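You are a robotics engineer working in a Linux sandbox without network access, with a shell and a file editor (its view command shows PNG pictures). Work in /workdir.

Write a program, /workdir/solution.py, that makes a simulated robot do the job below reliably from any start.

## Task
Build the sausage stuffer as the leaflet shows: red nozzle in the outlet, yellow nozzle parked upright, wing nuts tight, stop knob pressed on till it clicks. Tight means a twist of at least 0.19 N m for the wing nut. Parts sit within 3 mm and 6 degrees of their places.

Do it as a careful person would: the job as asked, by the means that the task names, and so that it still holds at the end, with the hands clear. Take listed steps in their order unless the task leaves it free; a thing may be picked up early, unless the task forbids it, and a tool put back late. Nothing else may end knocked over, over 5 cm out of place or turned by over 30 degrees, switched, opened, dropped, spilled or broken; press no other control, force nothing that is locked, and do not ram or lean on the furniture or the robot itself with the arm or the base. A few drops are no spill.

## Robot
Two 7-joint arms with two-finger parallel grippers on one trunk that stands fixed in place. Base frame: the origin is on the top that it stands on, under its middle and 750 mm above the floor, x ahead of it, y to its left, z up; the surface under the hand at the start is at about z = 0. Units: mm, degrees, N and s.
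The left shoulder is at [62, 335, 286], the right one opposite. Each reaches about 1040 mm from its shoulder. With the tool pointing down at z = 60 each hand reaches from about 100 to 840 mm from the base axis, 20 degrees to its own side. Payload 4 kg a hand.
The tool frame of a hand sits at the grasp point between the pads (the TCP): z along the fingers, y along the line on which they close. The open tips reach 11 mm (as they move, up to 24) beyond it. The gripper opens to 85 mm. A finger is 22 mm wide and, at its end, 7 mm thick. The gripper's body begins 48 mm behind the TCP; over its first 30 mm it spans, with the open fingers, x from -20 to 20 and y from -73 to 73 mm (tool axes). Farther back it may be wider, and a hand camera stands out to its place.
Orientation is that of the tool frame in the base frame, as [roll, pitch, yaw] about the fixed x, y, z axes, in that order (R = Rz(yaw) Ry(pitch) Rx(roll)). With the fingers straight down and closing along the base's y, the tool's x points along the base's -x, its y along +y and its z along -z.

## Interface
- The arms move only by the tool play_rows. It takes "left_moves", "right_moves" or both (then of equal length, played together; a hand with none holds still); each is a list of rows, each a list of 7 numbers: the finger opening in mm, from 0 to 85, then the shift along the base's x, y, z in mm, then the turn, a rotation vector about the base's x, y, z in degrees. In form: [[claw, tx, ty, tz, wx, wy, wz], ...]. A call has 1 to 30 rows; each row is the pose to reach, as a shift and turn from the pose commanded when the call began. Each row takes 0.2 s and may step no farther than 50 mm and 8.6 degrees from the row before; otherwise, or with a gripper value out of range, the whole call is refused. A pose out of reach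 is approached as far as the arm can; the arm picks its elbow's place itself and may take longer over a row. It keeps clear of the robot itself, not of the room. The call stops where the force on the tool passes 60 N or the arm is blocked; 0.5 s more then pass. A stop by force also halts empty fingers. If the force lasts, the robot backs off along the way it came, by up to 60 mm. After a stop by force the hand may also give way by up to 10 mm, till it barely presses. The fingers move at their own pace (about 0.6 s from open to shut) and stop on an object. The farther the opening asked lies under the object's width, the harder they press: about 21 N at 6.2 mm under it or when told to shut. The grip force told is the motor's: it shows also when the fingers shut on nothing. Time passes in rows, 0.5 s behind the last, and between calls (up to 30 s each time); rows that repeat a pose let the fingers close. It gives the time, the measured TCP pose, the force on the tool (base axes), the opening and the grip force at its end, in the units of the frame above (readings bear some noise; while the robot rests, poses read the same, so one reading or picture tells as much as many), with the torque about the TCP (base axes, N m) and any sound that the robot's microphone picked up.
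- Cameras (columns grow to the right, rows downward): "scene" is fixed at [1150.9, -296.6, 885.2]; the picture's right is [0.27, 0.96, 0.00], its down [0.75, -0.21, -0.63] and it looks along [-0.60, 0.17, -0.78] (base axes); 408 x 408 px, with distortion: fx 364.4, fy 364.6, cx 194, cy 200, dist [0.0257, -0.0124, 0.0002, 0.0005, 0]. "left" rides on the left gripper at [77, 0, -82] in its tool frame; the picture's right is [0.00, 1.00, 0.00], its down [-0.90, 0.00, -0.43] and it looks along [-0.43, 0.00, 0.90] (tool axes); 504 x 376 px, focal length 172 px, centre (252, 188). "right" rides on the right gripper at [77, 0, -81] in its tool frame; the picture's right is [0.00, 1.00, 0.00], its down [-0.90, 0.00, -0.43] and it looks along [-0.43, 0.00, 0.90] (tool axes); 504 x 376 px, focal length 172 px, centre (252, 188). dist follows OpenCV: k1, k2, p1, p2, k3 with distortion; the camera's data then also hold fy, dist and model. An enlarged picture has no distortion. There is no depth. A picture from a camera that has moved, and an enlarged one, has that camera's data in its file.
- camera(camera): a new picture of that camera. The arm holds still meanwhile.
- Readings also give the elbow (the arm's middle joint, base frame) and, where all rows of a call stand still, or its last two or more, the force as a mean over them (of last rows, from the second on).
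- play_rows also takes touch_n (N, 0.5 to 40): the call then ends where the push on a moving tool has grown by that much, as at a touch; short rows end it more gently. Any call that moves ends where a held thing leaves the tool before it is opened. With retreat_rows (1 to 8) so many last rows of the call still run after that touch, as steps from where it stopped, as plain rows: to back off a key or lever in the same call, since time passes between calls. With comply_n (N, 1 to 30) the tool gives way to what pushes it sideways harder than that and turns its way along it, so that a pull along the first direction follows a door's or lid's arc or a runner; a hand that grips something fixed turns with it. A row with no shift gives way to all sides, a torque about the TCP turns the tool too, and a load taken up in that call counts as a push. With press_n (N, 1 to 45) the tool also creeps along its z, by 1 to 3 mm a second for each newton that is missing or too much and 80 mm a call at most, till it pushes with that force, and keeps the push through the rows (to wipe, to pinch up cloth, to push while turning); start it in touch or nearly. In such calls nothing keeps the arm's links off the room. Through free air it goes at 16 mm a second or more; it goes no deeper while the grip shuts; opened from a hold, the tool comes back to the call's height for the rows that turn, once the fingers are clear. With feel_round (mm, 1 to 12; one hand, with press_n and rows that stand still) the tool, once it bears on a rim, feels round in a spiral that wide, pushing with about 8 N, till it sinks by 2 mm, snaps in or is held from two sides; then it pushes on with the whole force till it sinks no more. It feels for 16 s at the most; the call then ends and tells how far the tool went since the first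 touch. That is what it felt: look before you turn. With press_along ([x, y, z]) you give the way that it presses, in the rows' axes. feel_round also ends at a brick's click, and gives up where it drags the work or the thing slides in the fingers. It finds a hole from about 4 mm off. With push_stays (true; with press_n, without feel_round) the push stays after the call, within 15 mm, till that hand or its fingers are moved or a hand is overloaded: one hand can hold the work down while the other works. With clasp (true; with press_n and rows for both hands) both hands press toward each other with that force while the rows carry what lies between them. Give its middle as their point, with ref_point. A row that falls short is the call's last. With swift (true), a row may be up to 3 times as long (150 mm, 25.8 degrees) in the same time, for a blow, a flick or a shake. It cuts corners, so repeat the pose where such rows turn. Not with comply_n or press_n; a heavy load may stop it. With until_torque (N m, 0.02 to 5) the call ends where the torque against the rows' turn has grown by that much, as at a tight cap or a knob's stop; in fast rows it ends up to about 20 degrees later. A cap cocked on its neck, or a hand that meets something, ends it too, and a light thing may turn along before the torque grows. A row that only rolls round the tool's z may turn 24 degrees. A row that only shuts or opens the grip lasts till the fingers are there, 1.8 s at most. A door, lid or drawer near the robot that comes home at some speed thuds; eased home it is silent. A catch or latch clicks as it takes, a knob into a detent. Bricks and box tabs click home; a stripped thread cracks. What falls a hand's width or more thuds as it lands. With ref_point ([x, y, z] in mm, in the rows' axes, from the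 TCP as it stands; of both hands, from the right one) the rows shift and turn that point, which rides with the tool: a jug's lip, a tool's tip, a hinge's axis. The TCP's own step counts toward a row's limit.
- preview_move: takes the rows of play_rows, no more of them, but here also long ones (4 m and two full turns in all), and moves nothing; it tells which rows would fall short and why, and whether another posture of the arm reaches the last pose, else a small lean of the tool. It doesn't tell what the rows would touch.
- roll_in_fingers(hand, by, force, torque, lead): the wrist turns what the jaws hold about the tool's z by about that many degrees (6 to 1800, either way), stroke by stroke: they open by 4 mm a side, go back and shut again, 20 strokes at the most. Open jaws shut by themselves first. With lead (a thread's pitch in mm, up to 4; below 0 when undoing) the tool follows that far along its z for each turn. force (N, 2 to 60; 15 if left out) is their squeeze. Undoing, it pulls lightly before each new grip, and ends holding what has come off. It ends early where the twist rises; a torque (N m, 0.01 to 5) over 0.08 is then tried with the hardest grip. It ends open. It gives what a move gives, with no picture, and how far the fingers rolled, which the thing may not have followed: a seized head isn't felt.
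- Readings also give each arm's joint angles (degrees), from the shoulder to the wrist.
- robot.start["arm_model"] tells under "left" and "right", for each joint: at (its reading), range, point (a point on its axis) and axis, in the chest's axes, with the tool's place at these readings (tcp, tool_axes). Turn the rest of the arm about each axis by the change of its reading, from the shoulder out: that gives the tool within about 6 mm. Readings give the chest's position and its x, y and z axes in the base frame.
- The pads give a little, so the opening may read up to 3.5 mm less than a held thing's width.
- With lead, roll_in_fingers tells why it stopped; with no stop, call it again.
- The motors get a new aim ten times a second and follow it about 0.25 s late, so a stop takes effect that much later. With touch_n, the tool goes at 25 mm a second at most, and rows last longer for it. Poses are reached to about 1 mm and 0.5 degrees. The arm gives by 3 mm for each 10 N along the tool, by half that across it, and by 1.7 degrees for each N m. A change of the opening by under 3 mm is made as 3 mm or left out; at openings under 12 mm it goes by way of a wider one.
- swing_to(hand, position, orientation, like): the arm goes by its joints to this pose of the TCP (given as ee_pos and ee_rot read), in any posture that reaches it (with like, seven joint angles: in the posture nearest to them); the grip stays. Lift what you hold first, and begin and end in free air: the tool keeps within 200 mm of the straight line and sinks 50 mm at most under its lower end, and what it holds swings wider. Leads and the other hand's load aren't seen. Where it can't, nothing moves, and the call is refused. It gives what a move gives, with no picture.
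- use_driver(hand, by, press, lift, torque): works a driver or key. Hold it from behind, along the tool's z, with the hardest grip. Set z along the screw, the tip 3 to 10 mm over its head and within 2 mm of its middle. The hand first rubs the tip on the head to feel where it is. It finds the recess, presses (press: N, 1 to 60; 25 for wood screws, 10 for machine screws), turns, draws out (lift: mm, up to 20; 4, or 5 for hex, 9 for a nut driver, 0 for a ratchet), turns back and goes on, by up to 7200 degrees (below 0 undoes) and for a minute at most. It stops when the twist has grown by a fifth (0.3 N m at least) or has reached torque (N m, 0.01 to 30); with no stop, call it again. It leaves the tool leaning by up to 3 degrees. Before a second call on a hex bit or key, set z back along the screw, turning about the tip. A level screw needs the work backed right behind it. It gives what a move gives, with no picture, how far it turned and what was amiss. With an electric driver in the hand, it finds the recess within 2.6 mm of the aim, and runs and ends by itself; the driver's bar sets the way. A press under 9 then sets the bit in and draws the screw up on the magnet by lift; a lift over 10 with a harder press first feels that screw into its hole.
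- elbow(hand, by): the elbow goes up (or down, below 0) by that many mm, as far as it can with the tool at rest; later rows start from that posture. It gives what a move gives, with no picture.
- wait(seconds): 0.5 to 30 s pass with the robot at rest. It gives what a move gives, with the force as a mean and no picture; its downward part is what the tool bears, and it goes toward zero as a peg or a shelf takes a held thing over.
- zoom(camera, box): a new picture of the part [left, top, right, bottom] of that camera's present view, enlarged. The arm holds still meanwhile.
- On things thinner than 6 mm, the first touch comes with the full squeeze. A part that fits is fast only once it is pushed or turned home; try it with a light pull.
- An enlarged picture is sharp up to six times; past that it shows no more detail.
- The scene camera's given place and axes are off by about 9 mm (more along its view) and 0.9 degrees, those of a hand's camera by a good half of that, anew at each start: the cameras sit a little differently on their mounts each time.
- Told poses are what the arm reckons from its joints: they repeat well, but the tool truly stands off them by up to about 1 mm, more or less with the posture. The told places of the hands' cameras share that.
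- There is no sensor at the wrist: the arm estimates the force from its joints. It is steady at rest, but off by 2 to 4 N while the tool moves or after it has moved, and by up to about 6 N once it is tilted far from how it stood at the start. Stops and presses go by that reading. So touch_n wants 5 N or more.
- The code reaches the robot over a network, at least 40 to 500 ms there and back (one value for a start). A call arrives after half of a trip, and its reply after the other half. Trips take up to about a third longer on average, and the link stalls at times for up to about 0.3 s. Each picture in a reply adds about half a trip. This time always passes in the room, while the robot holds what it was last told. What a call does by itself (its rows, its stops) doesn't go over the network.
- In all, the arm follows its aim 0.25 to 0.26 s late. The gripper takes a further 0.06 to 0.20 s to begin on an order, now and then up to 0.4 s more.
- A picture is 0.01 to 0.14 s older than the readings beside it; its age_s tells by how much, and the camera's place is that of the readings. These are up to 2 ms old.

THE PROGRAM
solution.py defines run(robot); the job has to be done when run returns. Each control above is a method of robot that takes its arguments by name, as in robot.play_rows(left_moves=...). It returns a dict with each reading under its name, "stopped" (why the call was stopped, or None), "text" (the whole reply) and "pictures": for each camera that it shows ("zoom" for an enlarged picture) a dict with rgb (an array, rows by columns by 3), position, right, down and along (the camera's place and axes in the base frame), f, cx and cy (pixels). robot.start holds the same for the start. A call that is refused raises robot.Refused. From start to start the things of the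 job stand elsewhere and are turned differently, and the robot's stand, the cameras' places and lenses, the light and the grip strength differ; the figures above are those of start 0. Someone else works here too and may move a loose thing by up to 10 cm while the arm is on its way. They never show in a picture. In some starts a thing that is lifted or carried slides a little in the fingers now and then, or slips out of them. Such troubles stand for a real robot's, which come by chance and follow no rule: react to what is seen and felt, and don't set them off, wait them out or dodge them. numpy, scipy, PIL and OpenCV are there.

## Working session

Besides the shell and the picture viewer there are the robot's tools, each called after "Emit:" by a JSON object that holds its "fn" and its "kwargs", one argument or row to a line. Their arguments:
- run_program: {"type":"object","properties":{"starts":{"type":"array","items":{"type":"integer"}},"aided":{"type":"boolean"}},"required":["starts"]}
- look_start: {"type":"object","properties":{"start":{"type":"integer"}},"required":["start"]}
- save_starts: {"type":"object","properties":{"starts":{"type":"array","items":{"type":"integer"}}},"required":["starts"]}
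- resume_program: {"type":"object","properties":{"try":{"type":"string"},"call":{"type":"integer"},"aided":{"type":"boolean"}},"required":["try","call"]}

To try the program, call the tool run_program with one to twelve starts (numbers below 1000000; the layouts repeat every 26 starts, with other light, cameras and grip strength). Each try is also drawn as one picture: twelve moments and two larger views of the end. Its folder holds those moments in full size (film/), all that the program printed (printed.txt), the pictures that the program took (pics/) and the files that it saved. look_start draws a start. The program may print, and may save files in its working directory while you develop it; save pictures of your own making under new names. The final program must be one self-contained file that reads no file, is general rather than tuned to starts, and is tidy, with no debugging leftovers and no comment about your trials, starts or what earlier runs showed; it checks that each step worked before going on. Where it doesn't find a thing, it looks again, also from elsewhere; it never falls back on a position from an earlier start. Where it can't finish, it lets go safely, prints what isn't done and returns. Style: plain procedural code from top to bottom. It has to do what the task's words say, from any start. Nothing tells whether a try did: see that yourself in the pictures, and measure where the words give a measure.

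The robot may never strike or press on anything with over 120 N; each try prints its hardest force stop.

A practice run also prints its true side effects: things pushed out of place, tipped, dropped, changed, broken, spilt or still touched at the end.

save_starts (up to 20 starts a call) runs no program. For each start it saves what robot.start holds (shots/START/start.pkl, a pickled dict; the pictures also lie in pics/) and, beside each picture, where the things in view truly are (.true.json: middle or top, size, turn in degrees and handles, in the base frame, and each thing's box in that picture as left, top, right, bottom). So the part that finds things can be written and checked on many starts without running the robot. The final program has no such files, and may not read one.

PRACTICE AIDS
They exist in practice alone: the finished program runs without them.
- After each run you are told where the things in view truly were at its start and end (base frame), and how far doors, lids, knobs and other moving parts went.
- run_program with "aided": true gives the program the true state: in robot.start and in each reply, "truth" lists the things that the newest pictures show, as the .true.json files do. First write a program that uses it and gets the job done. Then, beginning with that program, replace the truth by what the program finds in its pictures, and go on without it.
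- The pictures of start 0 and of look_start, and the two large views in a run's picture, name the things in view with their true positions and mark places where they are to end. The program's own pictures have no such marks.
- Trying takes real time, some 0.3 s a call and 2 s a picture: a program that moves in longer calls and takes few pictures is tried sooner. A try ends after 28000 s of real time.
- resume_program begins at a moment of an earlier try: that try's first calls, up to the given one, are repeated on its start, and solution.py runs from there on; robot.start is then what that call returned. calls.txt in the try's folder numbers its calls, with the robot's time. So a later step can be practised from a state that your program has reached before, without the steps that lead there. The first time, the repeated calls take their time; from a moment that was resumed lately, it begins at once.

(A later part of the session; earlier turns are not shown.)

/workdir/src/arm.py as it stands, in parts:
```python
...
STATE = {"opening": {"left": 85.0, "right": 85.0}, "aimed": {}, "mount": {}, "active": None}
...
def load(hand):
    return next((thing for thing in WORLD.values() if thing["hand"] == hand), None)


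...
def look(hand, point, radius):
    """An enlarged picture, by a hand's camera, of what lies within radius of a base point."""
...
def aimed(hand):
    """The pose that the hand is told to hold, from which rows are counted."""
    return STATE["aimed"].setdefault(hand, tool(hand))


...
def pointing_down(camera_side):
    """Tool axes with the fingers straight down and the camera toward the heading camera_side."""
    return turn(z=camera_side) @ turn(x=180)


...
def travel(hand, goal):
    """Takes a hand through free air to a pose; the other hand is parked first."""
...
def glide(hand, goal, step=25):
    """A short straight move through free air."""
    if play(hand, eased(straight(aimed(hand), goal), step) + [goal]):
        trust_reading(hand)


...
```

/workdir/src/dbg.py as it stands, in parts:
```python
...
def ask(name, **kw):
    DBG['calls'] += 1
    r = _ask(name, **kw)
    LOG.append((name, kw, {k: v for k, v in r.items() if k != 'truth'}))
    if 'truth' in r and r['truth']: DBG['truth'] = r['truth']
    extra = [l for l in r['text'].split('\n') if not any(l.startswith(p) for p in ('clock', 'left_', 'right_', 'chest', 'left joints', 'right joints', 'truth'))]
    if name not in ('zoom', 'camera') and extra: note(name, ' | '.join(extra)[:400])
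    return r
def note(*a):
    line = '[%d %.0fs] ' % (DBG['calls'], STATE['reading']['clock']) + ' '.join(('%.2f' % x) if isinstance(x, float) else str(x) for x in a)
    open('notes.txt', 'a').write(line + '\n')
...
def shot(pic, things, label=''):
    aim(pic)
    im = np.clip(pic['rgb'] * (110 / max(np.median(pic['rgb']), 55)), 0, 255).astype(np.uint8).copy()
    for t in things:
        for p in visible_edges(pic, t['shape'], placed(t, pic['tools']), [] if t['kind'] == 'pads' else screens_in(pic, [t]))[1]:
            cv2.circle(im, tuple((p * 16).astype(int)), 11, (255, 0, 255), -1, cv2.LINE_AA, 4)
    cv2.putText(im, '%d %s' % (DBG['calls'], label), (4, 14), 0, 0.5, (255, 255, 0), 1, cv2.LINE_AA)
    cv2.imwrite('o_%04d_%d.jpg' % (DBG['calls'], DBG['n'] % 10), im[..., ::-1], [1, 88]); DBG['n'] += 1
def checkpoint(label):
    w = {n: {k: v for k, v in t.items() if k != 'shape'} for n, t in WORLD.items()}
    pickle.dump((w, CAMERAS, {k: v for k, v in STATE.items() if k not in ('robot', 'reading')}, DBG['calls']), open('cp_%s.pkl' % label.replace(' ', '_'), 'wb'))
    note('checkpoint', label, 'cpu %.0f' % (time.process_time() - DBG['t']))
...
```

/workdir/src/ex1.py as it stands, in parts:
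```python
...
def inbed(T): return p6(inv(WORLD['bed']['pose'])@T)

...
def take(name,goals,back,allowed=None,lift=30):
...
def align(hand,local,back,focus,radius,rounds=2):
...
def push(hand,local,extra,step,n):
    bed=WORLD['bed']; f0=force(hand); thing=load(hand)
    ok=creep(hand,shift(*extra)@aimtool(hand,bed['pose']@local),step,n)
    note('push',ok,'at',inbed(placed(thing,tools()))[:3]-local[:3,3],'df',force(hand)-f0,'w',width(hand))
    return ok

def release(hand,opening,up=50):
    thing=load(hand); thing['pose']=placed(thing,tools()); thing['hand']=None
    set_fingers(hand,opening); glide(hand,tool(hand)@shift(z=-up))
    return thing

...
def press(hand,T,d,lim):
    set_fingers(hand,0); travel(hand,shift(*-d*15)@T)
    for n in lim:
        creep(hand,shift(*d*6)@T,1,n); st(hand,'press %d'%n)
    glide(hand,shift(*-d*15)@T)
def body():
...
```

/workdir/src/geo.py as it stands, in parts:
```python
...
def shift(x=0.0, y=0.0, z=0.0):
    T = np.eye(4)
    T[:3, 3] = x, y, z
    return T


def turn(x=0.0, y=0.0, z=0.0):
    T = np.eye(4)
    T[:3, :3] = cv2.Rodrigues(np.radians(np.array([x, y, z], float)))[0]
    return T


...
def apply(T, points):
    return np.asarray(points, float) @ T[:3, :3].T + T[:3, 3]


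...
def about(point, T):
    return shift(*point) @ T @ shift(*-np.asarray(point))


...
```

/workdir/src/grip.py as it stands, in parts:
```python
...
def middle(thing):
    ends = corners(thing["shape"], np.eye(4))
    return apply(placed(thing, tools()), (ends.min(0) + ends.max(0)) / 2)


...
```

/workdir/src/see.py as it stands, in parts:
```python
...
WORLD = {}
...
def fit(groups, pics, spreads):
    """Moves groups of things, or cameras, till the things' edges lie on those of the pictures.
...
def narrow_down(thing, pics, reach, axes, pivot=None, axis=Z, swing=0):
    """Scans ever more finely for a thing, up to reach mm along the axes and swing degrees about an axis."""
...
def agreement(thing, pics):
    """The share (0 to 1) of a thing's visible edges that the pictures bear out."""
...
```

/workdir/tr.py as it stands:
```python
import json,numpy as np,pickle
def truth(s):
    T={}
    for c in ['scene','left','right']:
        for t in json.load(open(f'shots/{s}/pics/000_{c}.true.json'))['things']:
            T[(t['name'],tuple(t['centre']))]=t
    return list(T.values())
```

```bash
cd /workdir && cat src/grip.py src/dbg.py src/ex1.py build.py nt.sh off.py
```

```text
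# ---------------------------------------------------------------- choosing grips

ROUND = ("gasket", "barrel", "piston", "washer", "knob", "red nozzle", "yellow nozzle")
SPINS = [turn(z=angle) for angle in range(0, 360, 15)]
HALF_TURNS = [np.eye(4), turn(z=180)]


def grips(point, approach, closing, span, bite, tilts=(0,), spare=14, cost=0.0):
    """Grips that pinch span mm at a point of a part, the tips going bite mm past it, tilted about the closing line."""
    frame = shift(*point)
    frame[:3, :3] = np.column_stack([np.cross(closing, approach), closing, approach])
    return [dict(pose=frame @ turn(y=tilt) @ shift(z=bite - tip_reach(span)) @ flip, span=span,
                 opening=min(span + spare, 85), cost=cost + abs(tilt) / 25)
            for tilt in tilts for flip in HALF_TURNS]


GRIPS = {
    "gasket": grips((0, 40, 3), -Z, Y, 6, 2.6, (0,), 18),
    "barrel": grips((0, 0, 105), -Z, Y, 80, 10, (0, 15, 30, 45, 60)),
    "piston": grips((0, 0, 170), -Z, Y, 11.8, 13, (0, 15, 30, 45, 60), 22),
    "head": grips((0, 0, 40), -Z, Y, 42, 12, (0, 15, -15, 30, -30)),
    "washer": grips((0, 0, 2), -Z, Y, 23, 4.5),
    "nut": grips((0, 0, 6), -Z, X, 18, 4.5),
    "knob": grips((0, 0, 12), -Z, Y, 26, 4, (0, 15, 30, 45, 60)),
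    "crank": grips((0, 0, 9), Y, X, 26, 6) + grips((0, 0, 9), -Y, X, 26, 6),
    "red nozzle": grips((0, 0, 62), -X, Y, 20.4, 7, (0, 15, -15, 30, -30)),
    "fork": grips((0, 0, 60), -Z, Y, 26, 9, (0, 15, -15, 30, -30)),
    "yellow nozzle": grips((0, 0, 102), -Z, Y, 13, 12, (0, 15, 30, 45, 60), 20),
}


def symmetries(kind):
    return SPINS if kind in ROUND else HALF_TURNS if kind in ("nut", "fork") else [np.eye(4)]


def middle(thing):
    ends = corners(thing["shape"], np.eye(4))
    return apply(placed(thing, tools()), (ends.min(0) + ends.max(0)) / 2)


def size(thing):
    return norm(np.ptp(corners(thing["shape"], np.eye(4)), axis=0)) / 2


def spun_like(T, side):
    """The pose T, spun about its own z till its x comes as near as it can to the direction side."""
    return T @ turn(z=heading(side @ T[:3, :2]))


def pose_cost(hand, poses, opening, skip=()):
    """How unwelcome a set of tool poses is: for strain, lean and things nearby. None where they can't be taken."""
    worst = max(strain(hand, T) for T in poses)
    lean = angle_between(poses[0][:3, 2], -Z)
    if worst > 1 or lean > 66:
        return None
    room = clearances(hand, poses, opening, skip)
    if room.min() < 0:
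        return None
    return 2 * worst ** 2 + (lean / 35) ** 2 + 2 * np.exp(-room / 5).sum()


def best_of(options):
    return min((option for option in options if option[0] is not None), key=lambda option: option[0], default=None)


def best_pick(hand, thing, grip):
    """The cost of taking a thing with a grip, and the thing's pose (spun by its symmetry) that it is best taken at."""
    base = spun_like(thing["pose"], Z) if thing["kind"] in ROUND else thing["pose"]
    poses = [base @ spin for spin in symmetries(thing["kind"])]
    return best_of((pose_cost(hand, [T @ grip["pose"], T @ grip["pose"] @ shift(z=-20)], grip["opening"]), T) for T in poses)


def best_put(hand, thing, grip, goals, back):
    """The cost of setting a thing down with a grip, coming from back, and the best of the goals for that."""
    return best_of((pose_cost(hand, [shift(*back * s) @ T @ grip["pose"] for s in (0, 0.5, 1)], grip["span"] + 8, [thing]), T)
                   for T in goals)


def choose(thing, goals, back, allowed=None):
    """The hand, grip, pick pose and goal with which a thing is best taken to one of the goals; None if there is none."""
    best = None
    for grip, hand in product(sorted(allowed or GRIPS[thing["kind"]], key=lambda g: g["cost"]), HANDS):
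        cost = grip["cost"] + (0.3 if STATE["active"] not in (None, hand) else 0)
        if best and cost > best["cost"] - best["floor"]:
            continue
        pick = best_pick(hand, thing, grip)
        put = pick and best_put(hand, thing, grip, goals, back)
        if put and (not best or cost + pick[0] + put[0] < best["cost"]):
            best = dict(cost=cost + pick[0] + put[0], floor=0.5, hand=hand, grip=grip, pick=pick[1], goal=put[1])
    return best


# ---- development only
import pickle, base64, time, traceback, zlib
LOG = []; DBG = dict(calls=0, n=0, t=time.process_time())
np.set_printoptions(precision=2, suppress=True, linewidth=200)
_ask = ask
def ask(name, **kw):
    DBG['calls'] += 1
    r = _ask(name, **kw)
    LOG.append((name, kw, {k: v for k, v in r.items() if k != 'truth'}))
    if 'truth' in r and r['truth']: DBG['truth'] = r['truth']
    extra = [l for l in r['text'].split('\n') if not any(l.startswith(p) for p in ('clock', 'left_', 'right_', 'chest', 'left joints', 'right joints', 'truth'))]
    if name not in ('zoom', 'camera') and extra: note(name, ' | '.join(extra)[:400])
    return r
def note(*a):
    line = '[%d %.0fs] ' % (DBG['calls'], STATE['reading']['clock']) + ' '.join(('%.2f' % x) if isinstance(x, float) else str(x) for x in a)
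    open('notes.txt', 'a').write(line + '\n')
def p6(T): return np.r_[T[:3, 3], rotvec(T)]
def shot(pic, things, label=''):
    aim(pic)
    im = np.clip(pic['rgb'] * (110 / max(np.median(pic['rgb']), 55)), 0, 255).astype(np.uint8).copy()
    for t in things:
        for p in visible_edges(pic, t['shape'], placed(t, pic['tools']), [] if t['kind'] == 'pads' else screens_in(pic, [t]))[1]:
            cv2.circle(im, tuple((p * 16).astype(int)), 11, (255, 0, 255), -1, cv2.LINE_AA, 4)
    cv2.putText(im, '%d %s' % (DBG['calls'], label), (4, 14), 0, 0.5, (255, 255, 0), 1, cv2.LINE_AA)
    cv2.imwrite('o_%04d_%d.jpg' % (DBG['calls'], DBG['n'] % 10), im[..., ::-1], [1, 88]); DBG['n'] += 1
def checkpoint(label):
    w = {n: {k: v for k, v in t.items() if k != 'shape'} for n, t in WORLD.items()}
    pickle.dump((w, CAMERAS, {k: v for k, v in STATE.items() if k not in ('robot', 'reading')}, DBG['calls']), open('cp_%s.pkl' % label.replace(' ', '_'), 'wb'))
    note('checkpoint', label, 'cpu %.0f' % (time.process_time() - DBG['t']))
def restore(robot, blobs):
    if 'left_ee_pos' not in robot.start: first = robot.wait(seconds=0.5)
    else: first = robot.start
    blob = blobs[min(blobs, key=lambda t: abs(t - first['clock']))]
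    w, cams, st, calls = pickle.loads(zlib.decompress(base64.b64decode(blob)))
    for n, t in w.items(): WORLD[n] = dict(t, shape=SHAPES[t['kind']])
    CAMERAS.update(cams); STATE.update(st); STATE['robot'] = robot; STATE['reading'] = first; DBG['calls'] = calls + (first is not robot.start)
def dump(): pickle.dump(LOG, open('log.pkl', 'wb'))
KIND={'barrel gasket':'gasket','stuffer barrel':'barrel','stuffer piston':'piston','gear head':'head','thick washer':'washer','stuffer crank':'crank','wide nozzle':'red nozzle','thin nozzle':'yellow nozzle','nozzle fork':'fork','wing nut':'nut','stop knob':'knob','stuffer bed':'bed','sausage stuffer leaflet':'leaflet','stuffer board':'board'}
def truepose(t):
    k=KIND[t['name']]; R=turn(z=t['yaw']); c=corners(SHAPES[k],np.eye(4))
    if k=='red nozzle': R=turn(z=135)@turn(y=90)
    if k=='crank': R=turn(z=135)@turn(y=-90)@turn(z=90)
    return shift(*t['centre'])@R@shift(*-(c.min(0)+c.max(0))/2)
def seed(things):
    n={}
    for t in things:
        k=KIND[t['name']]; n[k]=n.get(k,0)+1
        WORLD[k+(' %d'%n[k] if k in('nut','washer') else '')]=new_thing(k,truepose(t))
    B=WORLD['bed']['pose']; B[2,3]=12
    WORLD['board']['pose']=B.copy(); WORLD['holders']=new_thing('holders',B.copy())


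def wake(robot):
    STATE["robot"], STATE["reading"] = robot, robot.start
    for camera in HANDS + ("scene",):
        CAMERAS[camera] = dict(shape=[], pose=np.eye(4))
    for hand in HANDS:
        pic = as_picture(hand, robot.start["pictures"][hand])
        STATE["mount"][hand] = inv(tool(hand)) @ pic["told"], pic["f"], pic["centre"], np.array(pic["rgb"].shape[1::-1])

def stack(): return [t for t in WORLD.values() if t.get('mounted')]
def inbed(T): return p6(inv(WORLD['bed']['pose'])@T)

def calibrate(hand):
    bed=WORLD['bed']; pics=[]
    for yaw,off in ((10,[0,0,330]),(80,[0,0,330])):
        R=pointing_down(yaw)
        travel(hand, shift(*bed['pose'][:3,3]+off)@R@shift(-10,0,0))
        if not pics:
            pics=[look(hand,apply(tool(hand),[0,y,-6]),30) for y in(-46,46)]
            pads=calibrate_on_pads(hand,pics)
        pics.append(look(hand,apply(bed['pose'],[15,0,60]),120))
    fit([([bed],[5,5,1,.1,.1,2]),([CAMERAS[hand]],[1,1,1,.5,.5,.5]),([pads],[.05]*6)],pics,(3,2,1,.5,.25,.15))
    note(hand,'cam',p6(CAMERAS[hand]['pose']),'bed',p6(bed['pose']),agreement(bed,pics[2:]),agreement(pads,pics[:2]))
    shot(pics[-1],[bed])

def refit(hand,thing,sigma,spreads,label):
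    pic=look(hand,middle(thing),size(thing)+8); before=thing['pose']
    narrow_down(thing,[pic],spreads[0]*2,(X,Y),middle(thing),Z,0 if thing['kind'] in ROUND else 4)
    fit([([thing],sigma)],[pic],(.5,.3,.2))
    note(label,thing['kind'],'moved',(thing['pose']-before)[:3,3],rotvec(thing['pose']@inv(before)),'agr',agreement(thing,[pic]),'bed',inbed(thing['pose'])); shot(pic,[thing],label)

def take(name,goals,back,allowed=None,lift=30):
    thing=WORLD[name]; plan=choose(thing,goals,back,allowed); hand,grip=plan['hand'],plan['grip']
    thing['pose']=plan['pick']; STATE['opening'][hand]=grip['opening']
    G=lambda: thing['pose']@grip['pose']
    travel(hand,G()@shift(z=-50))
    refit(hand,thing,[3,3,.7,.5,.5,3],(2,1,.5,.3,.2),'hover')
    glide(hand,G()@shift(z=-15)); creep(hand,G(),4,8)
    refit(hand,thing,[1,1,.7,.5,.5,2],(.7,.4,.2,.2),'at')
    glide(hand,G()); note('off',p6(inv(G())@tool(hand)))
    set_fingers(hand,0); note('width',width(hand),STATE['reading'][hand+'_gripper_force'],force(hand))
    thing['pose']=inv(tool(hand))@thing['pose']; thing['hand']=hand
    glide(hand,shift(z=lift)@tool(hand),10); play(hand,[tool(hand)]*2); note('lifted',width(hand),force(hand))
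    return hand,plan['goal']

def aimtool(hand,goal):
    thing=load(hand)
    if thing['kind'] in ROUND+('nut',): goal=spun_like(goal,placed(thing,tools())[:3,0])
    return goal@inv(thing['pose'])

def align(hand,local,back,focus,radius,rounds=2):
    thing=load(hand); bed=WORLD['bed']
    travel(hand,shift(*back)@bed['pose']@local@inv(thing['pose']))
    for k in range(rounds):
        pic=look(hand,apply(bed['pose'],focus),radius); a,b=thing['pose'],bed['pose']
        fit([([thing],[2,.5,2,1.5,4,2]),([bed]+stack(),[.7,.7,.7,.1,.1,.15])],[pic],(1.5,.8,.4,.25,.15) if k==0 else (.4,.2,.15))
        note('align',thing['kind'],'inhand',(thing['pose']-a)[:3,3],rotvec(thing['pose']@inv(a)),'bed',p6(inv(b)@bed['pose']),'agr',agreement(thing,[pic]),agreement(bed,[pic]))
        shot(pic,[thing,bed]+stack(),'align')
        T=shift(*back)@aimtool(hand,bed['pose']@local); glide(hand,T); note('off',p6(inv(T)@tool(hand)))

def push(hand,local,extra,step,n):
    bed=WORLD['bed']; f0=force(hand); thing=load(hand)
    ok=creep(hand,shift(*extra)@aimtool(hand,bed['pose']@local),step,n)
    note('push',ok,'at',inbed(placed(thing,tools()))[:3]-local[:3,3],'df',force(hand)-f0,'w',width(hand))
    return ok

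def release(hand,opening,up=50):
    thing=load(hand); thing['pose']=placed(thing,tools()); thing['hand']=None
    set_fingers(hand,opening); glide(hand,tool(hand)@shift(z=-up))
    return thing

def check(hand,thing,local):
    thing['pose']=spun_like(WORLD['bed']['pose']@local,thing['pose'][:3,0]) if thing['kind']!='crank' else thing['pose']
    refit(hand,thing,[1,1,2,1,1,3],(2,1,.5,.3,.2),'check'); thing['mounted']=True

def simple(name,local,back,focus,radius,opening,step=3,n=10,seat=None,**kw):
    B=WORLD['bed']['pose']; back=B[:3,:3]@back
    hand,goal=take(name,[B@local@S for S in symmetries(WORLD[name]['kind'])],back,**kw); local=inv(B)@goal
    align(hand,local,back,focus,radius)
    push(hand,local,-unit(back)*2,step,n)
    check(hand,release(hand,opening),local if seat is None else seat)
    checkpoint(name)

def run(robot):
    try:
        if BLOB: restore(robot,BLOB)
        else:
            wake(robot); seed(robot.start['truth']); note(list(WORLD))
            park('left')
            ask('swing_to',hand='right',position=[400,-250,400],orientation=[180,0,30],like=[5,10,0,90,0,80,0])
            calibrate('left'); calibrate('right'); checkpoint('cal')
        body()
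    except Exception: note(traceback.format_exc())
    dump(); print(open('notes.txt').read()[-300:])

def st(hand,label):
    r=STATE['reading']; note(label,'tcp',inbed(tool(hand))[:3],'F',force(hand),'T',r[hand+'_torque'],'w',width(hand),'J7',r[hand+'_joint angles'][6])
def roll(hand,angle,step=22,**kw):
    n=int(np.ceil(abs(angle)/step)); A=aimed(hand)
    return play(hand,[A@turn(z=angle*k/n) for k in range(1,n+1)],**kw)
def nut(name,y,press):
    B=WORLD['bed']['pose']; local=shift(0,y,ROD_TOP)
    hand,goal=take(name,[B@local@S for S in SPINS],Z*6); th=load(hand)
    az=heading(apply(B,[0,y,0])-SHOULDERS[hand])
    T=shift(*apply(B,[0,y,0]))@pointing_down(az+90); goal=spun_like(B@local,(T@th['pose'])[:3,0]); local=inv(B)@goal
    align(hand,local,Z*5,[0,y,205],28); st(hand,'over')
    push(hand,local,-Z*8,1,5); st(hand,'touch'); shot(look(hand,middle(th),28),[th],'touch')
    for k in range(26):
        ok=roll(hand,180,press_n=press,until_torque=0.3); st(hand,'stroke %d'%k)
        if not ok: break
        set_fingers(hand,44); A=aimed(hand); glide(hand,A@shift(z=-6))
        if k%6==0: shot(look(hand,middle(th),28),[],'open %d'%k)
        roll(hand,-180); glide(hand,aimed(hand)@shift(z=6)); set_fingers(hand,0); st(hand,'  regrip')
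    shot(look(hand,middle(th),28),[],'end')
    release(hand,44); th['mounted']=True; checkpoint(name)
def seenut(hand,th,label):
    pic=look(hand,middle(th),27)
    narrow_down(th,[pic],3,(Z,),None,Z,45); fit([([th],[.5,.5,1,.3,.3,3])],[pic],(.4,.25,.15))
    note(label,'nut',inbed(th['pose']),'agr',agreement(th,[pic]),'rel',heading((inv(tool(hand))@th['pose'])[:3,1])); return pic
def playw(hand,rows,**kw):
    now=aimed(hand)
    rr=[[float(v) for v in (w,*(T-now)[:3,3],*rotvec(T@inv(now)))] for T,w in rows]
    r=ask('play_rows',**{hand+'_moves':rr},**kw); STATE['aimed'][hand]=rows[-1][0] if not r['stopped'] else tool(hand); STATE['opening'][hand]=rows[-1][1]
def regrip(hand,th):
    p=th['pose'][:3,3]; az=heading(p-SHOULDERS[hand]); rel=(heading(th['pose'][:3,1])-az+20)%180-20
    G=shift(*p+Z*(4+tip_reach(18)))@pointing_down(az+rel); A=aimed(hand); up=shift(z=max(G[2,3]+14-A[2,3],0))@A
    d=wrap(heading(up[:3,0])-az)-rel; n=int(np.ceil(abs(d)/22))
    playw(hand,[(A,44),(up,44)]+[(up@turn(z=d*k/n),44) for k in range(1,n+1)]+[(shift(z=14)@G,44),(shift(z=5)@G,44),(G,44),(G,44),(G,0)])
    return rel+90
def stroke(hand,th,lim,step=22):
    ang=regrip(hand,th); y0=tool(hand); t0=STATE['reading'][hand+'_torque'][2]
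    ok=roll(hand,ang,step,until_torque=lim); d=heading((tool(hand)@inv(y0))[:3,0]); st(hand,'stroke %d t0 %.2f'%(d,t0))
    th['pose']=shift(z=d/360*1.4)@th['pose']@turn(z=d)
    return ok
def tighten(hand,th):
    for k in range(6):
        ok=stroke(hand,th,0.6,8); play(hand,[aimed(hand)]*3); st(hand,'  rest'); pic=seenut(hand,th,'   ')
        if not ok: break
    shot(pic,[th]); set_fingers(hand,44); st(hand,'open'); glide(hand,aimed(hand)@shift(z=-50))
    refit(hand,WORLD['head'],[1,1,2,1,1,3],(1,),'head')
def press(hand,T,d,lim):
    set_fingers(hand,0); travel(hand,shift(*-d*15)@T)
    for n in lim:
        creep(hand,shift(*d*6)@T,1,n); st(hand,'press %d'%n)
    glide(hand,shift(*-d*15)@T)
def body():
    hand='right'; B=WORLD['bed']['pose']; u=B[:3,0]
    if STATE['reading']['clock']>300:
        one=WORLD['nut 1']; set_fingers(hand,44); glide(hand,aimed(hand)@shift(z=-50))
        y=-66; local=shift(0,y,ROD_TOP)
        hand,goal=take('nut 2',[B@local@S for S in SPINS],Z*6); th=load(hand)
        az=heading(apply(B,[0,y,0])-SHOULDERS[hand])
        T=shift(*apply(B,[0,y,0]))@pointing_down(az+90); goal=spun_like(B@local,(T@th['pose'])[:3,0]); local=inv(B)@goal
        align(hand,local,Z*5,[0,y,205],28); push(hand,local,-Z*8,1,5); st(hand,'touch')
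        roll(hand,180,press_n=4); th['pose']=placed(th,tools()); th['hand']=None; seenut(hand,th,'first')
        for k in range(16):
            ok=stroke(hand,th,0.5)
            if k%3==0 or not ok or inbed(th['pose'])[2]<190.5: seenut(hand,th,'s')
            if inbed(th['pose'])[2]<189.7: break
        set_fingers(hand,44); glide(hand,aimed(hand)@shift(z=-50)); th['mounted']=True; checkpoint('both')
        for t in (one,th,one):
            STATE['opening'][hand]=44
            travel(hand,shift(*t['pose'][:3,3]+Z*50)@pointing_down(heading(t['pose'][:3,3]-SHOULDERS[hand]))); seenut(hand,t,'over'); tighten(hand,t)
        checkpoint('tight')
        B=WORLD['bed']['pose']; local=shift(z=228)
        hand,goal=take('knob',[B@local@S for S in SPINS],Z*25); local=inv(B)@goal; th=load(hand)
        align(hand,local,Z*24,[0,0,245],35)
        for n in (6,10,10): push(hand,local,-Z*8,1,n)
        th=release(hand,40); check(hand,th,inv(B)@th['pose'])
        T=th['pose']@shift(z=27+24.3); press(hand,shift(*T[:3,3])@pointing_down(30),-Z,(6,10,10)); STATE['opening'][hand]=50
        glide(hand,aimed(hand)@shift(z=-30)); check(hand,th,inv(B)@th['pose']); checkpoint('knob')
        local=shift(-54,0,203)@turn(y=-90)@turn(z=140)
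        hand,goal=take('crank',[B@local],-u*38); th=load(hand)
        align(hand,local,-u*37,[-90,0,195],60)
        for n in (6,6): push(hand,local,u*2,1.5,n)
        checkpoint('crank in')
        th=release(hand,50); ask('wait',seconds=2); shot(look(hand,middle(th),90),[th]); shot(look(hand,apply(B,[-70,0,203]),35),[th]); checkpoint('crank')
    else:
        local=shift(60.1,0,35)@turn(y=90)
        hand,goal=take('red nozzle',[B@local@S for S in SPINS],u*35); local=inv(B)@goal; th=load(hand)
        align(hand,local,u*32,[105,0,35],55)
        for n in (6,6,6): push(hand,local,-u*2,1.5,n)
        th=release(hand,40); check(hand,th,local); refit(hand,WORLD['bed'],[2,2,1,.1,.1,2],(1.5,),'bed'); checkpoint('red')
        simple('fork',shift(92.4,0,11),Z*45,[92,0,60],50,42,step=1.5,n=6)
        simple('yellow nozzle',shift(72.5,-60.2,11),Z*23,[72,-60,50],55,35,step=2,n=6)
# python3 build.py "geo parts ..." [checkpoint.pkl ...]
import sys,base64,zlib,pickle,os
s=''.join(open(f'/workdir/src/{f}.py').read() for f in sys.argv[1].split())
blobs={}
for f in sys.argv[2:]:
    raw=open(f,'rb').read(); n=pickle.loads(raw)[3]
    t=[float(l.split()[1]) for l in open(os.path.dirname(f)+'/calls.txt') if l.split()[0]==str(n)][0]
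    blobs[t]=base64.b64encode(zlib.compress(raw)).decode(); print(f,'resume call',n,t)
if 'dbg' in sys.argv[1]: s+='\nBLOB=%r\n'%blobs
compile(s,'solution.py','exec'); open('/workdir/solution.py','w').write(s)
#!/bin/bash
sed -e 's/stopped in row \([0-9]*\) (\([a-z]*\) hand): the force on the tool changed by as much as was asked[^|]*/TOUCH r\1 /' -e 's/stopped in row \([0-9]*\) (\([a-z]*\) hand): the torque grew[^|]*/TORQUE r\1 /' -e 's/  */ /g' "$@"
# offline helpers: load the library and a logged run
import pickle,sys,time,os,json,glob
for f in os.environ.get('SRC','geo parts see').split():
    exec(compile(open(f'/workdir/src/{f}.py').read(),f'src/{f}.py','exec'))
from mont import mont
np.set_printoptions(precision=2,suppress=True,linewidth=170)
def toolof(r,h):
    T=shift(*r[h+'_ee_pos']); T[:3,:3]=Rotation.from_euler('xyz',r[h+'_ee_rot'],degrees=True).as_matrix(); return T
def topic(cam,p,r):
    T=shift(*p['position']); U,_,Vt=np.linalg.svd(np.column_stack([p['right'],p['down'],p['along']])); T[:3,:3]=U@Vt
    return dict(camera=cam,rgb=p['rgb'],told=T,pose=T,f=p['f'],centre=np.array([p['cx']-.5,p['cy']-.5]),blurred={},edges={},colours={},
      tools={h:toolof(r,h) for h in HANDS},widths={h:r[h+'_width'] for h in HANDS})
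def loadlog(d):
    log=pickle.load(open(glob.glob(f'/workdir/runs/{d}/log.pkl')[0],'rb')); last=None; P=[]
    for n,kw,r in log:
        if 'left_width' in r: last=r
        if n=='zoom': P.append(topic(kw['camera'],r['pictures']['zoom'],last))
    return log,P
def reset():
    WORLD.clear()
    for c in HANDS+('scene',): CAMERAS[c]=dict(shape=[],pose=np.eye(4))
def overlay(pic,things,scale=1,gain=1.4):
    aim(pic)
    im=cv2.resize(np.clip(pic['rgb']*float(gain),0,255).astype(np.uint8),None,fx=scale,fy=scale,interpolation=cv2.INTER_CUBIC)
    for t in things:
        px=visible_edges(pic,t['shape'],placed(t,pic['tools']),[] if t['kind']=='pads' else screens_in(pic,[t]))[1]
        for p in px: cv2.circle(im,tuple(((p+.5)*scale*16-8).astype(int)),12,(255,0,255),-1,cv2.LINE_AA,4)
    return im
def p6(T): return np.r_[T[:3,3],rotvec(T)]
KIND={'barrel gasket':'gasket','stuffer barrel':'barrel','stuffer piston':'piston','gear head':'head','thick washer':'washer','stuffer crank':'crank','wide nozzle':'red nozzle','thin nozzle':'yellow nozzle','nozzle fork':'fork','wing nut':'nut','stop knob':'knob','stuffer bed':'bed','sausage stuffer leaflet':'leaflet','stuffer board':'board'}
def mid(kind):
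    c=corners(SHAPES[kind],np.eye(4)); return (c.min(0)+c.max(0))/2
def truepose(t):
    k=KIND[t['name']]; R=turn(z=t['yaw'])
    if k=='red nozzle': R=turn(z=135)@turn(y=90)
    if k=='crank': R=turn(z=135)@turn(y=-90)@turn(z=90)
    return shift(*t['centre'])@R@shift(*-mid(k))
```

View /workdir/start0/pics/000_scene.png

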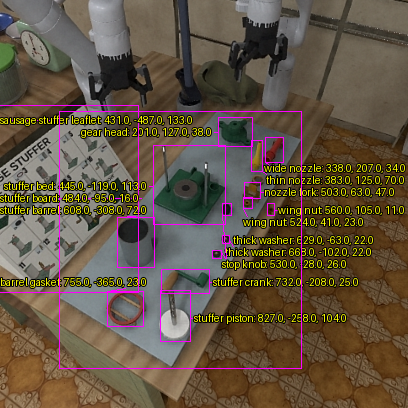

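```bash
cd /workdir; ls pics | head -50; ls runs; cat t.py; cat t3.py; cat mont.py
```

```text
002_start0
004_start0
005_start2
006_start2
006_start3
006_start4
007_start2
008_start2
009_start0
009_start12
009_start13
009_start16
009_start19
009_start2
009_start22
009_start25
009_start5
010_start20
011_start20
012_start20
013_start20
014_start20
import os; os.environ['SRC']='geo parts see arm grip'
from off import *
from tr import truth
def world(s):
    reset(); n={}
    for t in truth(s):
        k=KIND[t['name']]; n[k]=n.get(k,0)+1
        WORLD[k+(' %d'%n[k] if k in('nut','washer') else '')]=new_thing(k,truepose(t))
    B=WORLD['bed']['pose']; B[2,3]=12
    WORLD['board']['pose']=B.copy(); WORLD['holders']=new_thing('holders',B.copy())
    STATE['reading']=pickle.load(open(f'shots/{s}/start.pkl','rb'))
    return B
if __name__=='__main__':
  for s in map(int,sys.argv[1:]):
    B=world(s)
    for name,goal,back in [('gasket',shift(z=63),Z*20),('barrel',shift(z=55),Z*20),('piston',shift(z=62.2),Z*125),('head',shift(z=169),Z*85),('washer 1',shift(0,66,185),Z*25),('washer 2',shift(0,-66,185),Z*25),
       ('nut 1',shift(0,66,189),Z*20),('nut 2',shift(0,-66,189),Z*20),('knob',shift(z=228),Z*25),('crank',shift(-56,0,203)@turn(y=-90)@turn(z=90),-X*40),('red nozzle',shift(60.1,0,35)@turn(y=90),X*35),('fork',shift(92.4,0,11),Z*50),('yellow nozzle',shift(72.5,-60.2,11),Z*25)]:
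        th=WORLD[name]; t0=time.time(); G=B@goal
        goals=[G@S for S in (SPINS if th['kind']=='nut' else symmetries(th['kind']))]
        p=choose(th,goals,B[:3,:3]@back)
        if p:
            a=p['pick']@p['grip']['pose']; b=p['goal']@p['grip']['pose']
            print(s,name,'%.1fs'%(time.time()-t0),p['hand'],'cost %.1f'%p['cost'],'lean %d %d'%(angle_between(a[:3,2],-Z),angle_between(b[:3,2],-Z)),'cam %d %d'%(heading(a[:3,0]),heading(b[:3,0])),'strain %.2f %.2f'%(strain(p['hand'],a),strain(p['hand'],b)))
        else: print(s,name,'NONE')
        th['pose']=G if name!='gasket' else B@shift(z=49)
import os; os.environ['SRC']='geo parts see'
from off import *
from tr import truth
CAL={}
D={}
for s in [0,2,5,12,13,16,19,22,25]:
    reset(); log,P=loadlog(f'009_start{s}'); n={}
    for t in truth(s):
        k=KIND[t['name']]; n[k]=n.get(k,0)+1
        WORLD[k+str(n[k])]=dict(new_thing(k,truepose(t)),tilt=t['tilt'])
    bed=WORLD['bed1']; bed['pose'][2,3]=12; WORLD['board1']['pose']=bed['pose'].copy()
    pr=calibrate_on_pads('right',P[1:3]); pl=calibrate_on_pads('left',P[8:10]); cam=[1,1,1,.5,.5,.5]
    fit([([bed],[5,5,1,.1,.1,2]),([CAMERAS['right']],cam),([CAMERAS['left']],cam),([pr],[.05]*6),([pl],[.05]*6)],P[:10],(2,1,.5,.25,.15))
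    CAL[s]=({h:CAMERAS[h]['pose'] for h in HANDS},bed['pose'])
    for i in (0,3,4,6):
        pic=P[i]; eye=aim(pic); L=np.log(cv2.GaussianBlur(pic['rgb'].astype(np.float32),(0,0),.8)+5)
        def vals(W,scr):
            px,_=project(pic,W); ok=inside(pic,px); ok[ok]=~hidden(W[ok],eye,scr); return sample(L,px[ok])
        scr=screens_in(pic)
        g=np.array(list(product(range(-420,440,12),range(-205,120,12),[.5]))); ref=np.median(vals(apply(bed['pose'],g),scr),0)
        def add(c,v):
            if len(v): v=v-ref; D.setdefault(c,[]).append(np.column_stack([v[:,0]-v[:,1],v[:,2]-v[:,1],v.mean(1)]))
        add('board',vals(apply(bed['pose'],g),scr))
        add('table',vals(apply(bed['pose'],np.array(list(product(range(-440,440,6),[-225,-232,140,150],[-11.5])))),scr))
        for t in WORLD.values():
            if t['kind'] in('board','leaflet') or (t['tilt'] and t['kind'] in('nut','knob','barrel')): continue
            p,c=skin(t['kind'],2.5); 
            for col in set(c):
                W=apply(t['pose'],p[c==col]); 
                # keep points well inside the outline
                add(t['kind']+':'+col,vals(W,scr))
    print(s,np.exp(ref).round())
pickle.dump(CAL,open('cal009.pkl','wb'))
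for c,v in D.items():
    m=np.array([np.median(x,0) for x in v if len(x)>10]); v=np.concatenate(v)
    print('%22s'%c,*[np.percentile(v[:,k],[10,30,50,70,90]) for k in range(3)],'| sd of medians',m.std(0))
import sys
from PIL import Image
def mont(files,out,cols=3,scale=1.0):
    ims=[Image.open(f).convert('RGB') if isinstance(f,str) else Image.fromarray(f) for f in files]
    ims=[i.resize((int(i.width*scale),int(i.height*scale)),Image.LANCZOS) if scale!=1 else i for i in ims]
    w=max(i.width for i in ims);h=max(i.height for i in ims)
    rows=(len(ims)+cols-1)//cols
    M=Image.new('RGB',(w*cols,h*rows))
    for k,i in enumerate(ims): M.paste(i,((k%cols)*w,(k//cols)*h))
    M.save(out)
if __name__=='__main__':
    mont(sys.argv[4:],sys.argv[1],int(sys.argv[2]),float(sys.argv[3]))
```

```bash
cd /workdir && ls pics; ls runs/002_start0 runs/002_start0/pics runs/004_start0 runs/004_start0/pics | head -80; ls /tmp/*.png /tmp/*.jpg 2>/dev/null | head -100
```

```text
runs/002_start0:
calls.txt
film
film.png
pics
printed.txt
solution.py

runs/002_start0/pics:
000_left.json
000_left.png
000_right.json
000_right.png
000_scene.json
000_scene.png
001_zoom.json
001_zoom.png
002_zoom.json
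002_zoom.png
003_zoom.json
003_zoom.png
004_zoom.json
004_zoom.png
005_zoom.json
005_zoom.png
006_zoom.json
006_zoom.png
007_zoom.json
007_zoom.png
008_zoom.json
008_zoom.png
009_zoom.json
009_zoom.png
010_zoom.json
010_zoom.png
011_zoom.json
011_zoom.png
012_zoom.json
012_zoom.png

runs/004_start0:
calls.txt
film
film.png
pics
printed.txt
solution.py

runs/004_start0/pics:
000_left.json
000_left.png
000_right.json
000_right.png
000_scene.json
000_scene.png
006_right.json
006_right.png
007_zoom.json
007_zoom.png
008_zoom.json
008_zoom.png
009_zoom.json
009_zoom.png
010_zoom.json
010_zoom.png
011_zoom.json
011_zoom.png
012_zoom.json
012_zoom.png
013_zoom.json
013_zoom.png
014_zoom.json
014_zoom.png
015_zoom.json
015_zoom.png
016_zoom.json
016_zoom.png
017_zoom.json
017_zoom.png
018_zoom.json
/tmp/a.png
/tmp/b.png
/tmp/r.png
/tmp/y.png
```

```bash
cd /workdir && python3 mont.py /tmp/a.png 4 0.7 runs/002_start0/pics/0{01,02,03,04,05,06,07,08,09,10,11,12}_zoom.png; python3 -c "
from PIL import Image; print(Image.open('/tmp/a.png').size)"
```

```text
(1408, 855)
```

View /tmp/a.png

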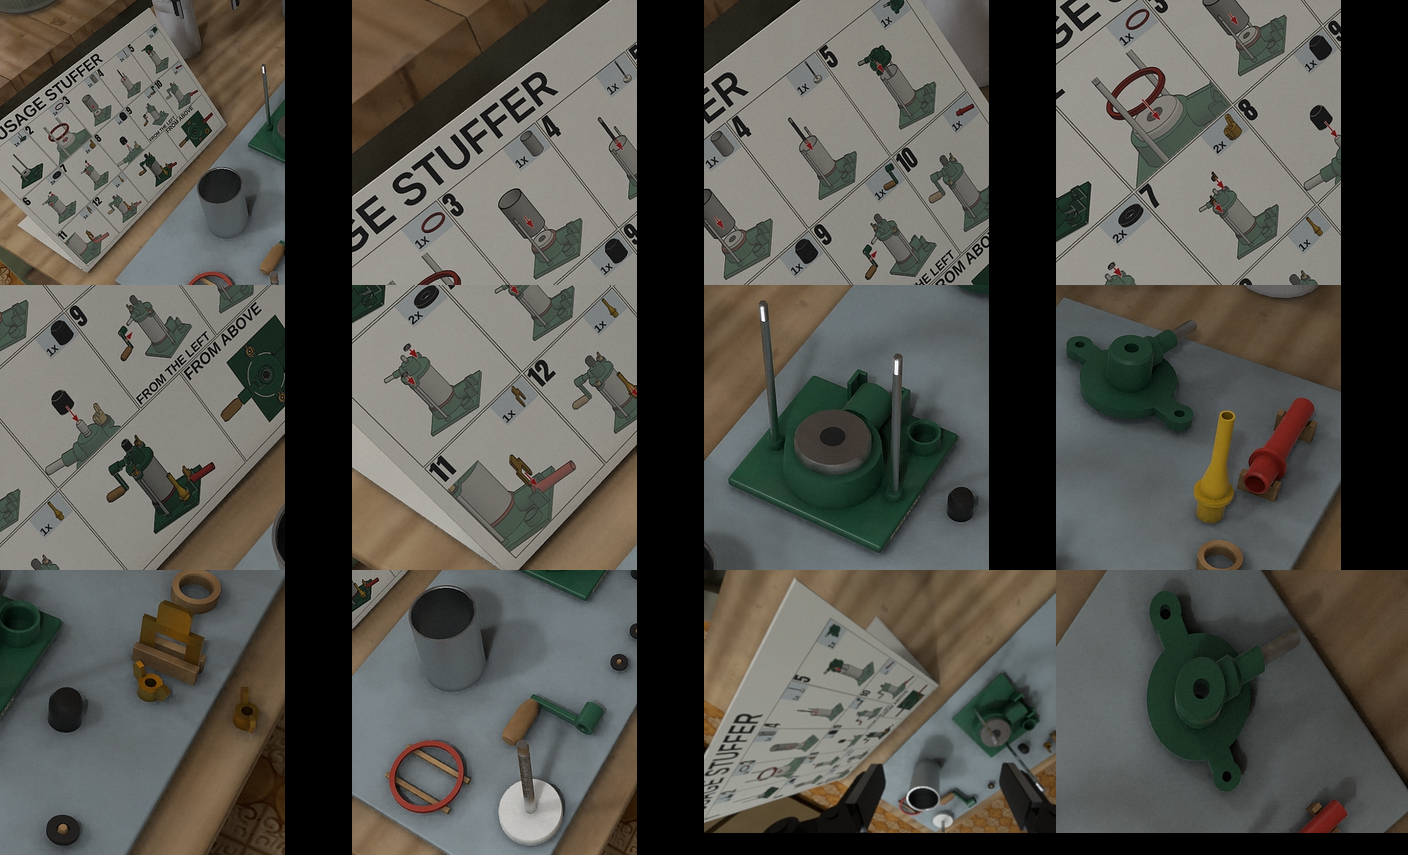

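```bash
cd /workdir && ls runs/004_start0/pics/*.png | wc -l; python3 mont.py /tmp/a.png 6 0.45 $(ls runs/004_start0/pics/*zoom.png | head -30); python3 -c "
from PIL import Image; print(Image.open('/tmp/a.png').size)"
```

```text
16
(1356, 338)
```

View /tmp/a.png

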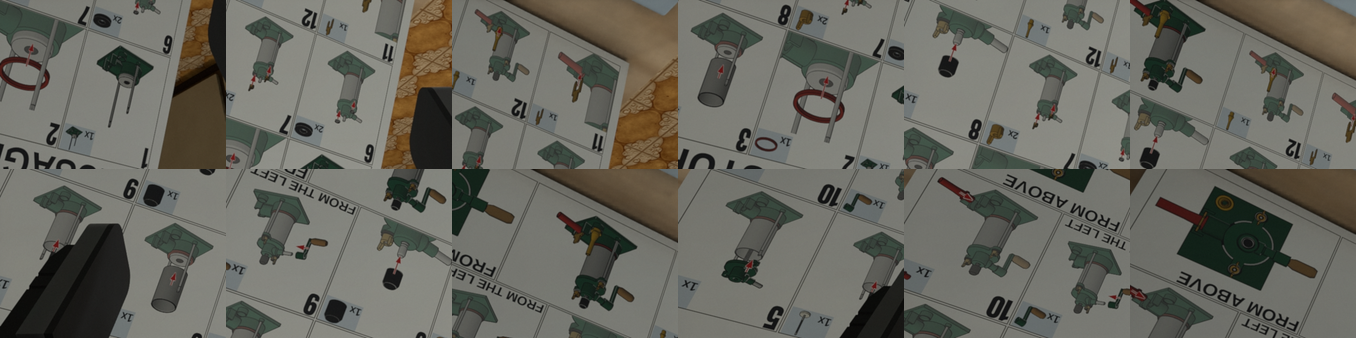

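```bash
cd /workdir && python3 -c "
from PIL import Image, ImageEnhance
import glob
f=sorted(glob.glob('runs/004_start0/pics/*zoom.png'))
ims=[ImageEnhance.Brightness(Image.open(f[i]).convert('RGB').rotate(180)).enhance(1.9) for i in (7,8,10,11)]
M=Image.new('RGB',(1512,1128))
for k,i in enumerate(ims): M.paste(i.resize((756,564),Image.LANCZOS),((k%2)*756,(k//2)*564))
M.save('/tmp/a.png')"
```

```text
(no output)
```

View /tmp/a.png

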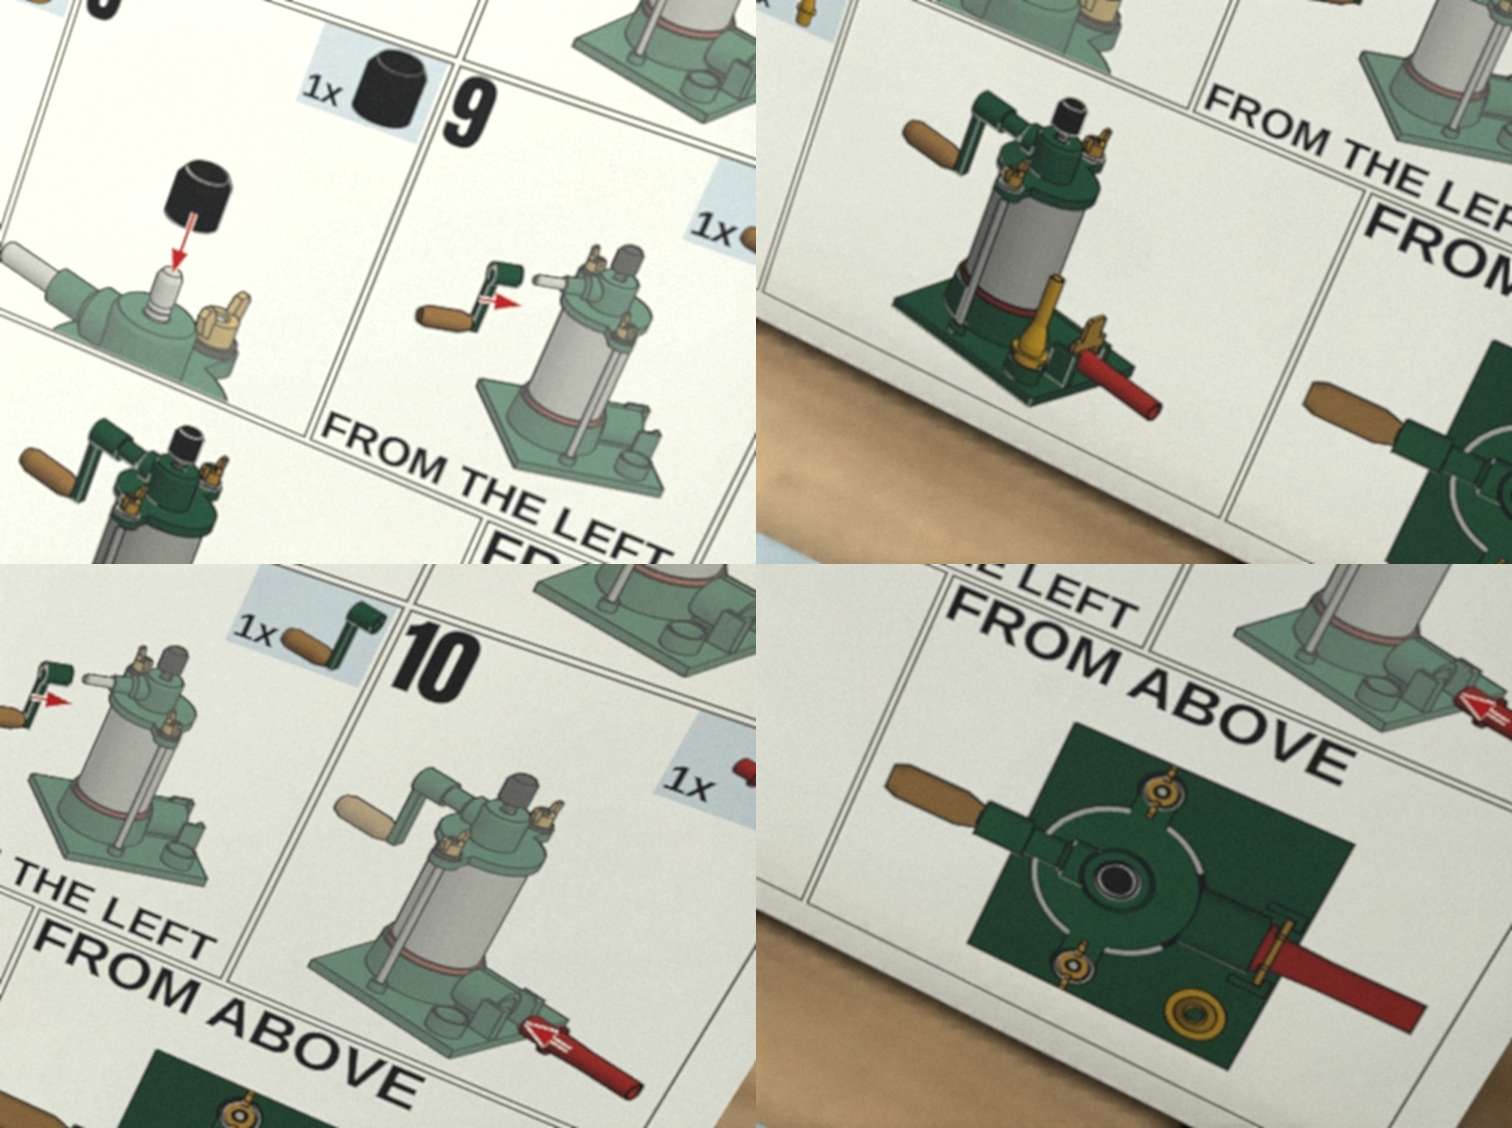

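```bash
cd /workdir && python3 - <<'E'
s=open('src/ex1.py').read()
i=s.index('def body():')
s=s[:i]+'''def body():
    hand='right'; B=WORLD['bed']['pose']; u=B[:3,0]
    th=WORLD['knob']
    travel(hand,shift(*apply(B,[0,0,330]))@pointing_down(30))
    pic=look(hand,apply(B,[0,0,240]),35); shot(pic,[th],'knob')
    pic=look(hand,apply(B,[0,0,150]),130)
    T=th['pose']@shift(z=27+24.3); press(hand,shift(*T[:3,3])@pointing_down(30),-Z,(12,18,18,26,26,35)); STATE['opening'][hand]=50
    glide(hand,aimed(hand)@shift(z=-40)); 
    pic=look(hand,apply(B,[0,0,240]),35); narrow_down(th,[pic],12,(Z,)); note('knob',inbed(th['pose']),agreement(th,[pic])); shot(pic,[th],'knob')
    checkpoint('knob2')
    th=WORLD['crank']; c=middle(th); th['pose']=shift(782-c[0],-165-c[1])@about(c,turn(z=12))@th['pose']
    travel(hand,shift(700,-165,200)@pointing_down(0))
    pic=look(hand,middle(th),90); narrow_down(th,[pic],10,(X,Y),middle(th),Z,8); fit([([th],[1,1,1,1,1,1])],[pic],(.6,.4,.3)); note('crank',inbed(th['pose']),agreement(th,[pic])); shot(pic,[th],'crank')
    local=shift(-54,0,203)@turn(y=-90)@turn(z=140)
    hand,goal=take('crank',[B@local],-u*38); th=load(hand)
    align(hand,local,-u*37,[-90,0,195],60)
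    for n in (8,8,12): push(hand,local,u*2,1.5,n)
    checkpoint('crank in')
    shot(look(hand,apply(B,[-70,0,203]),35),[th])
    th=release(hand,50); ask('wait',seconds=2); shot(look(hand,middle(th),90),[th]); shot(look(hand,apply(B,[-70,0,203]),35),[th]); checkpoint('crank')
'''
open('src/ex2.py','w').write(s)
E
python3 build.py "geo parts see arm grip dbg ex2" runs/013_start20/cp_knob.pkl
```

```text
runs/013_start20/cp_knob.pkl resume call 305 668.1
```

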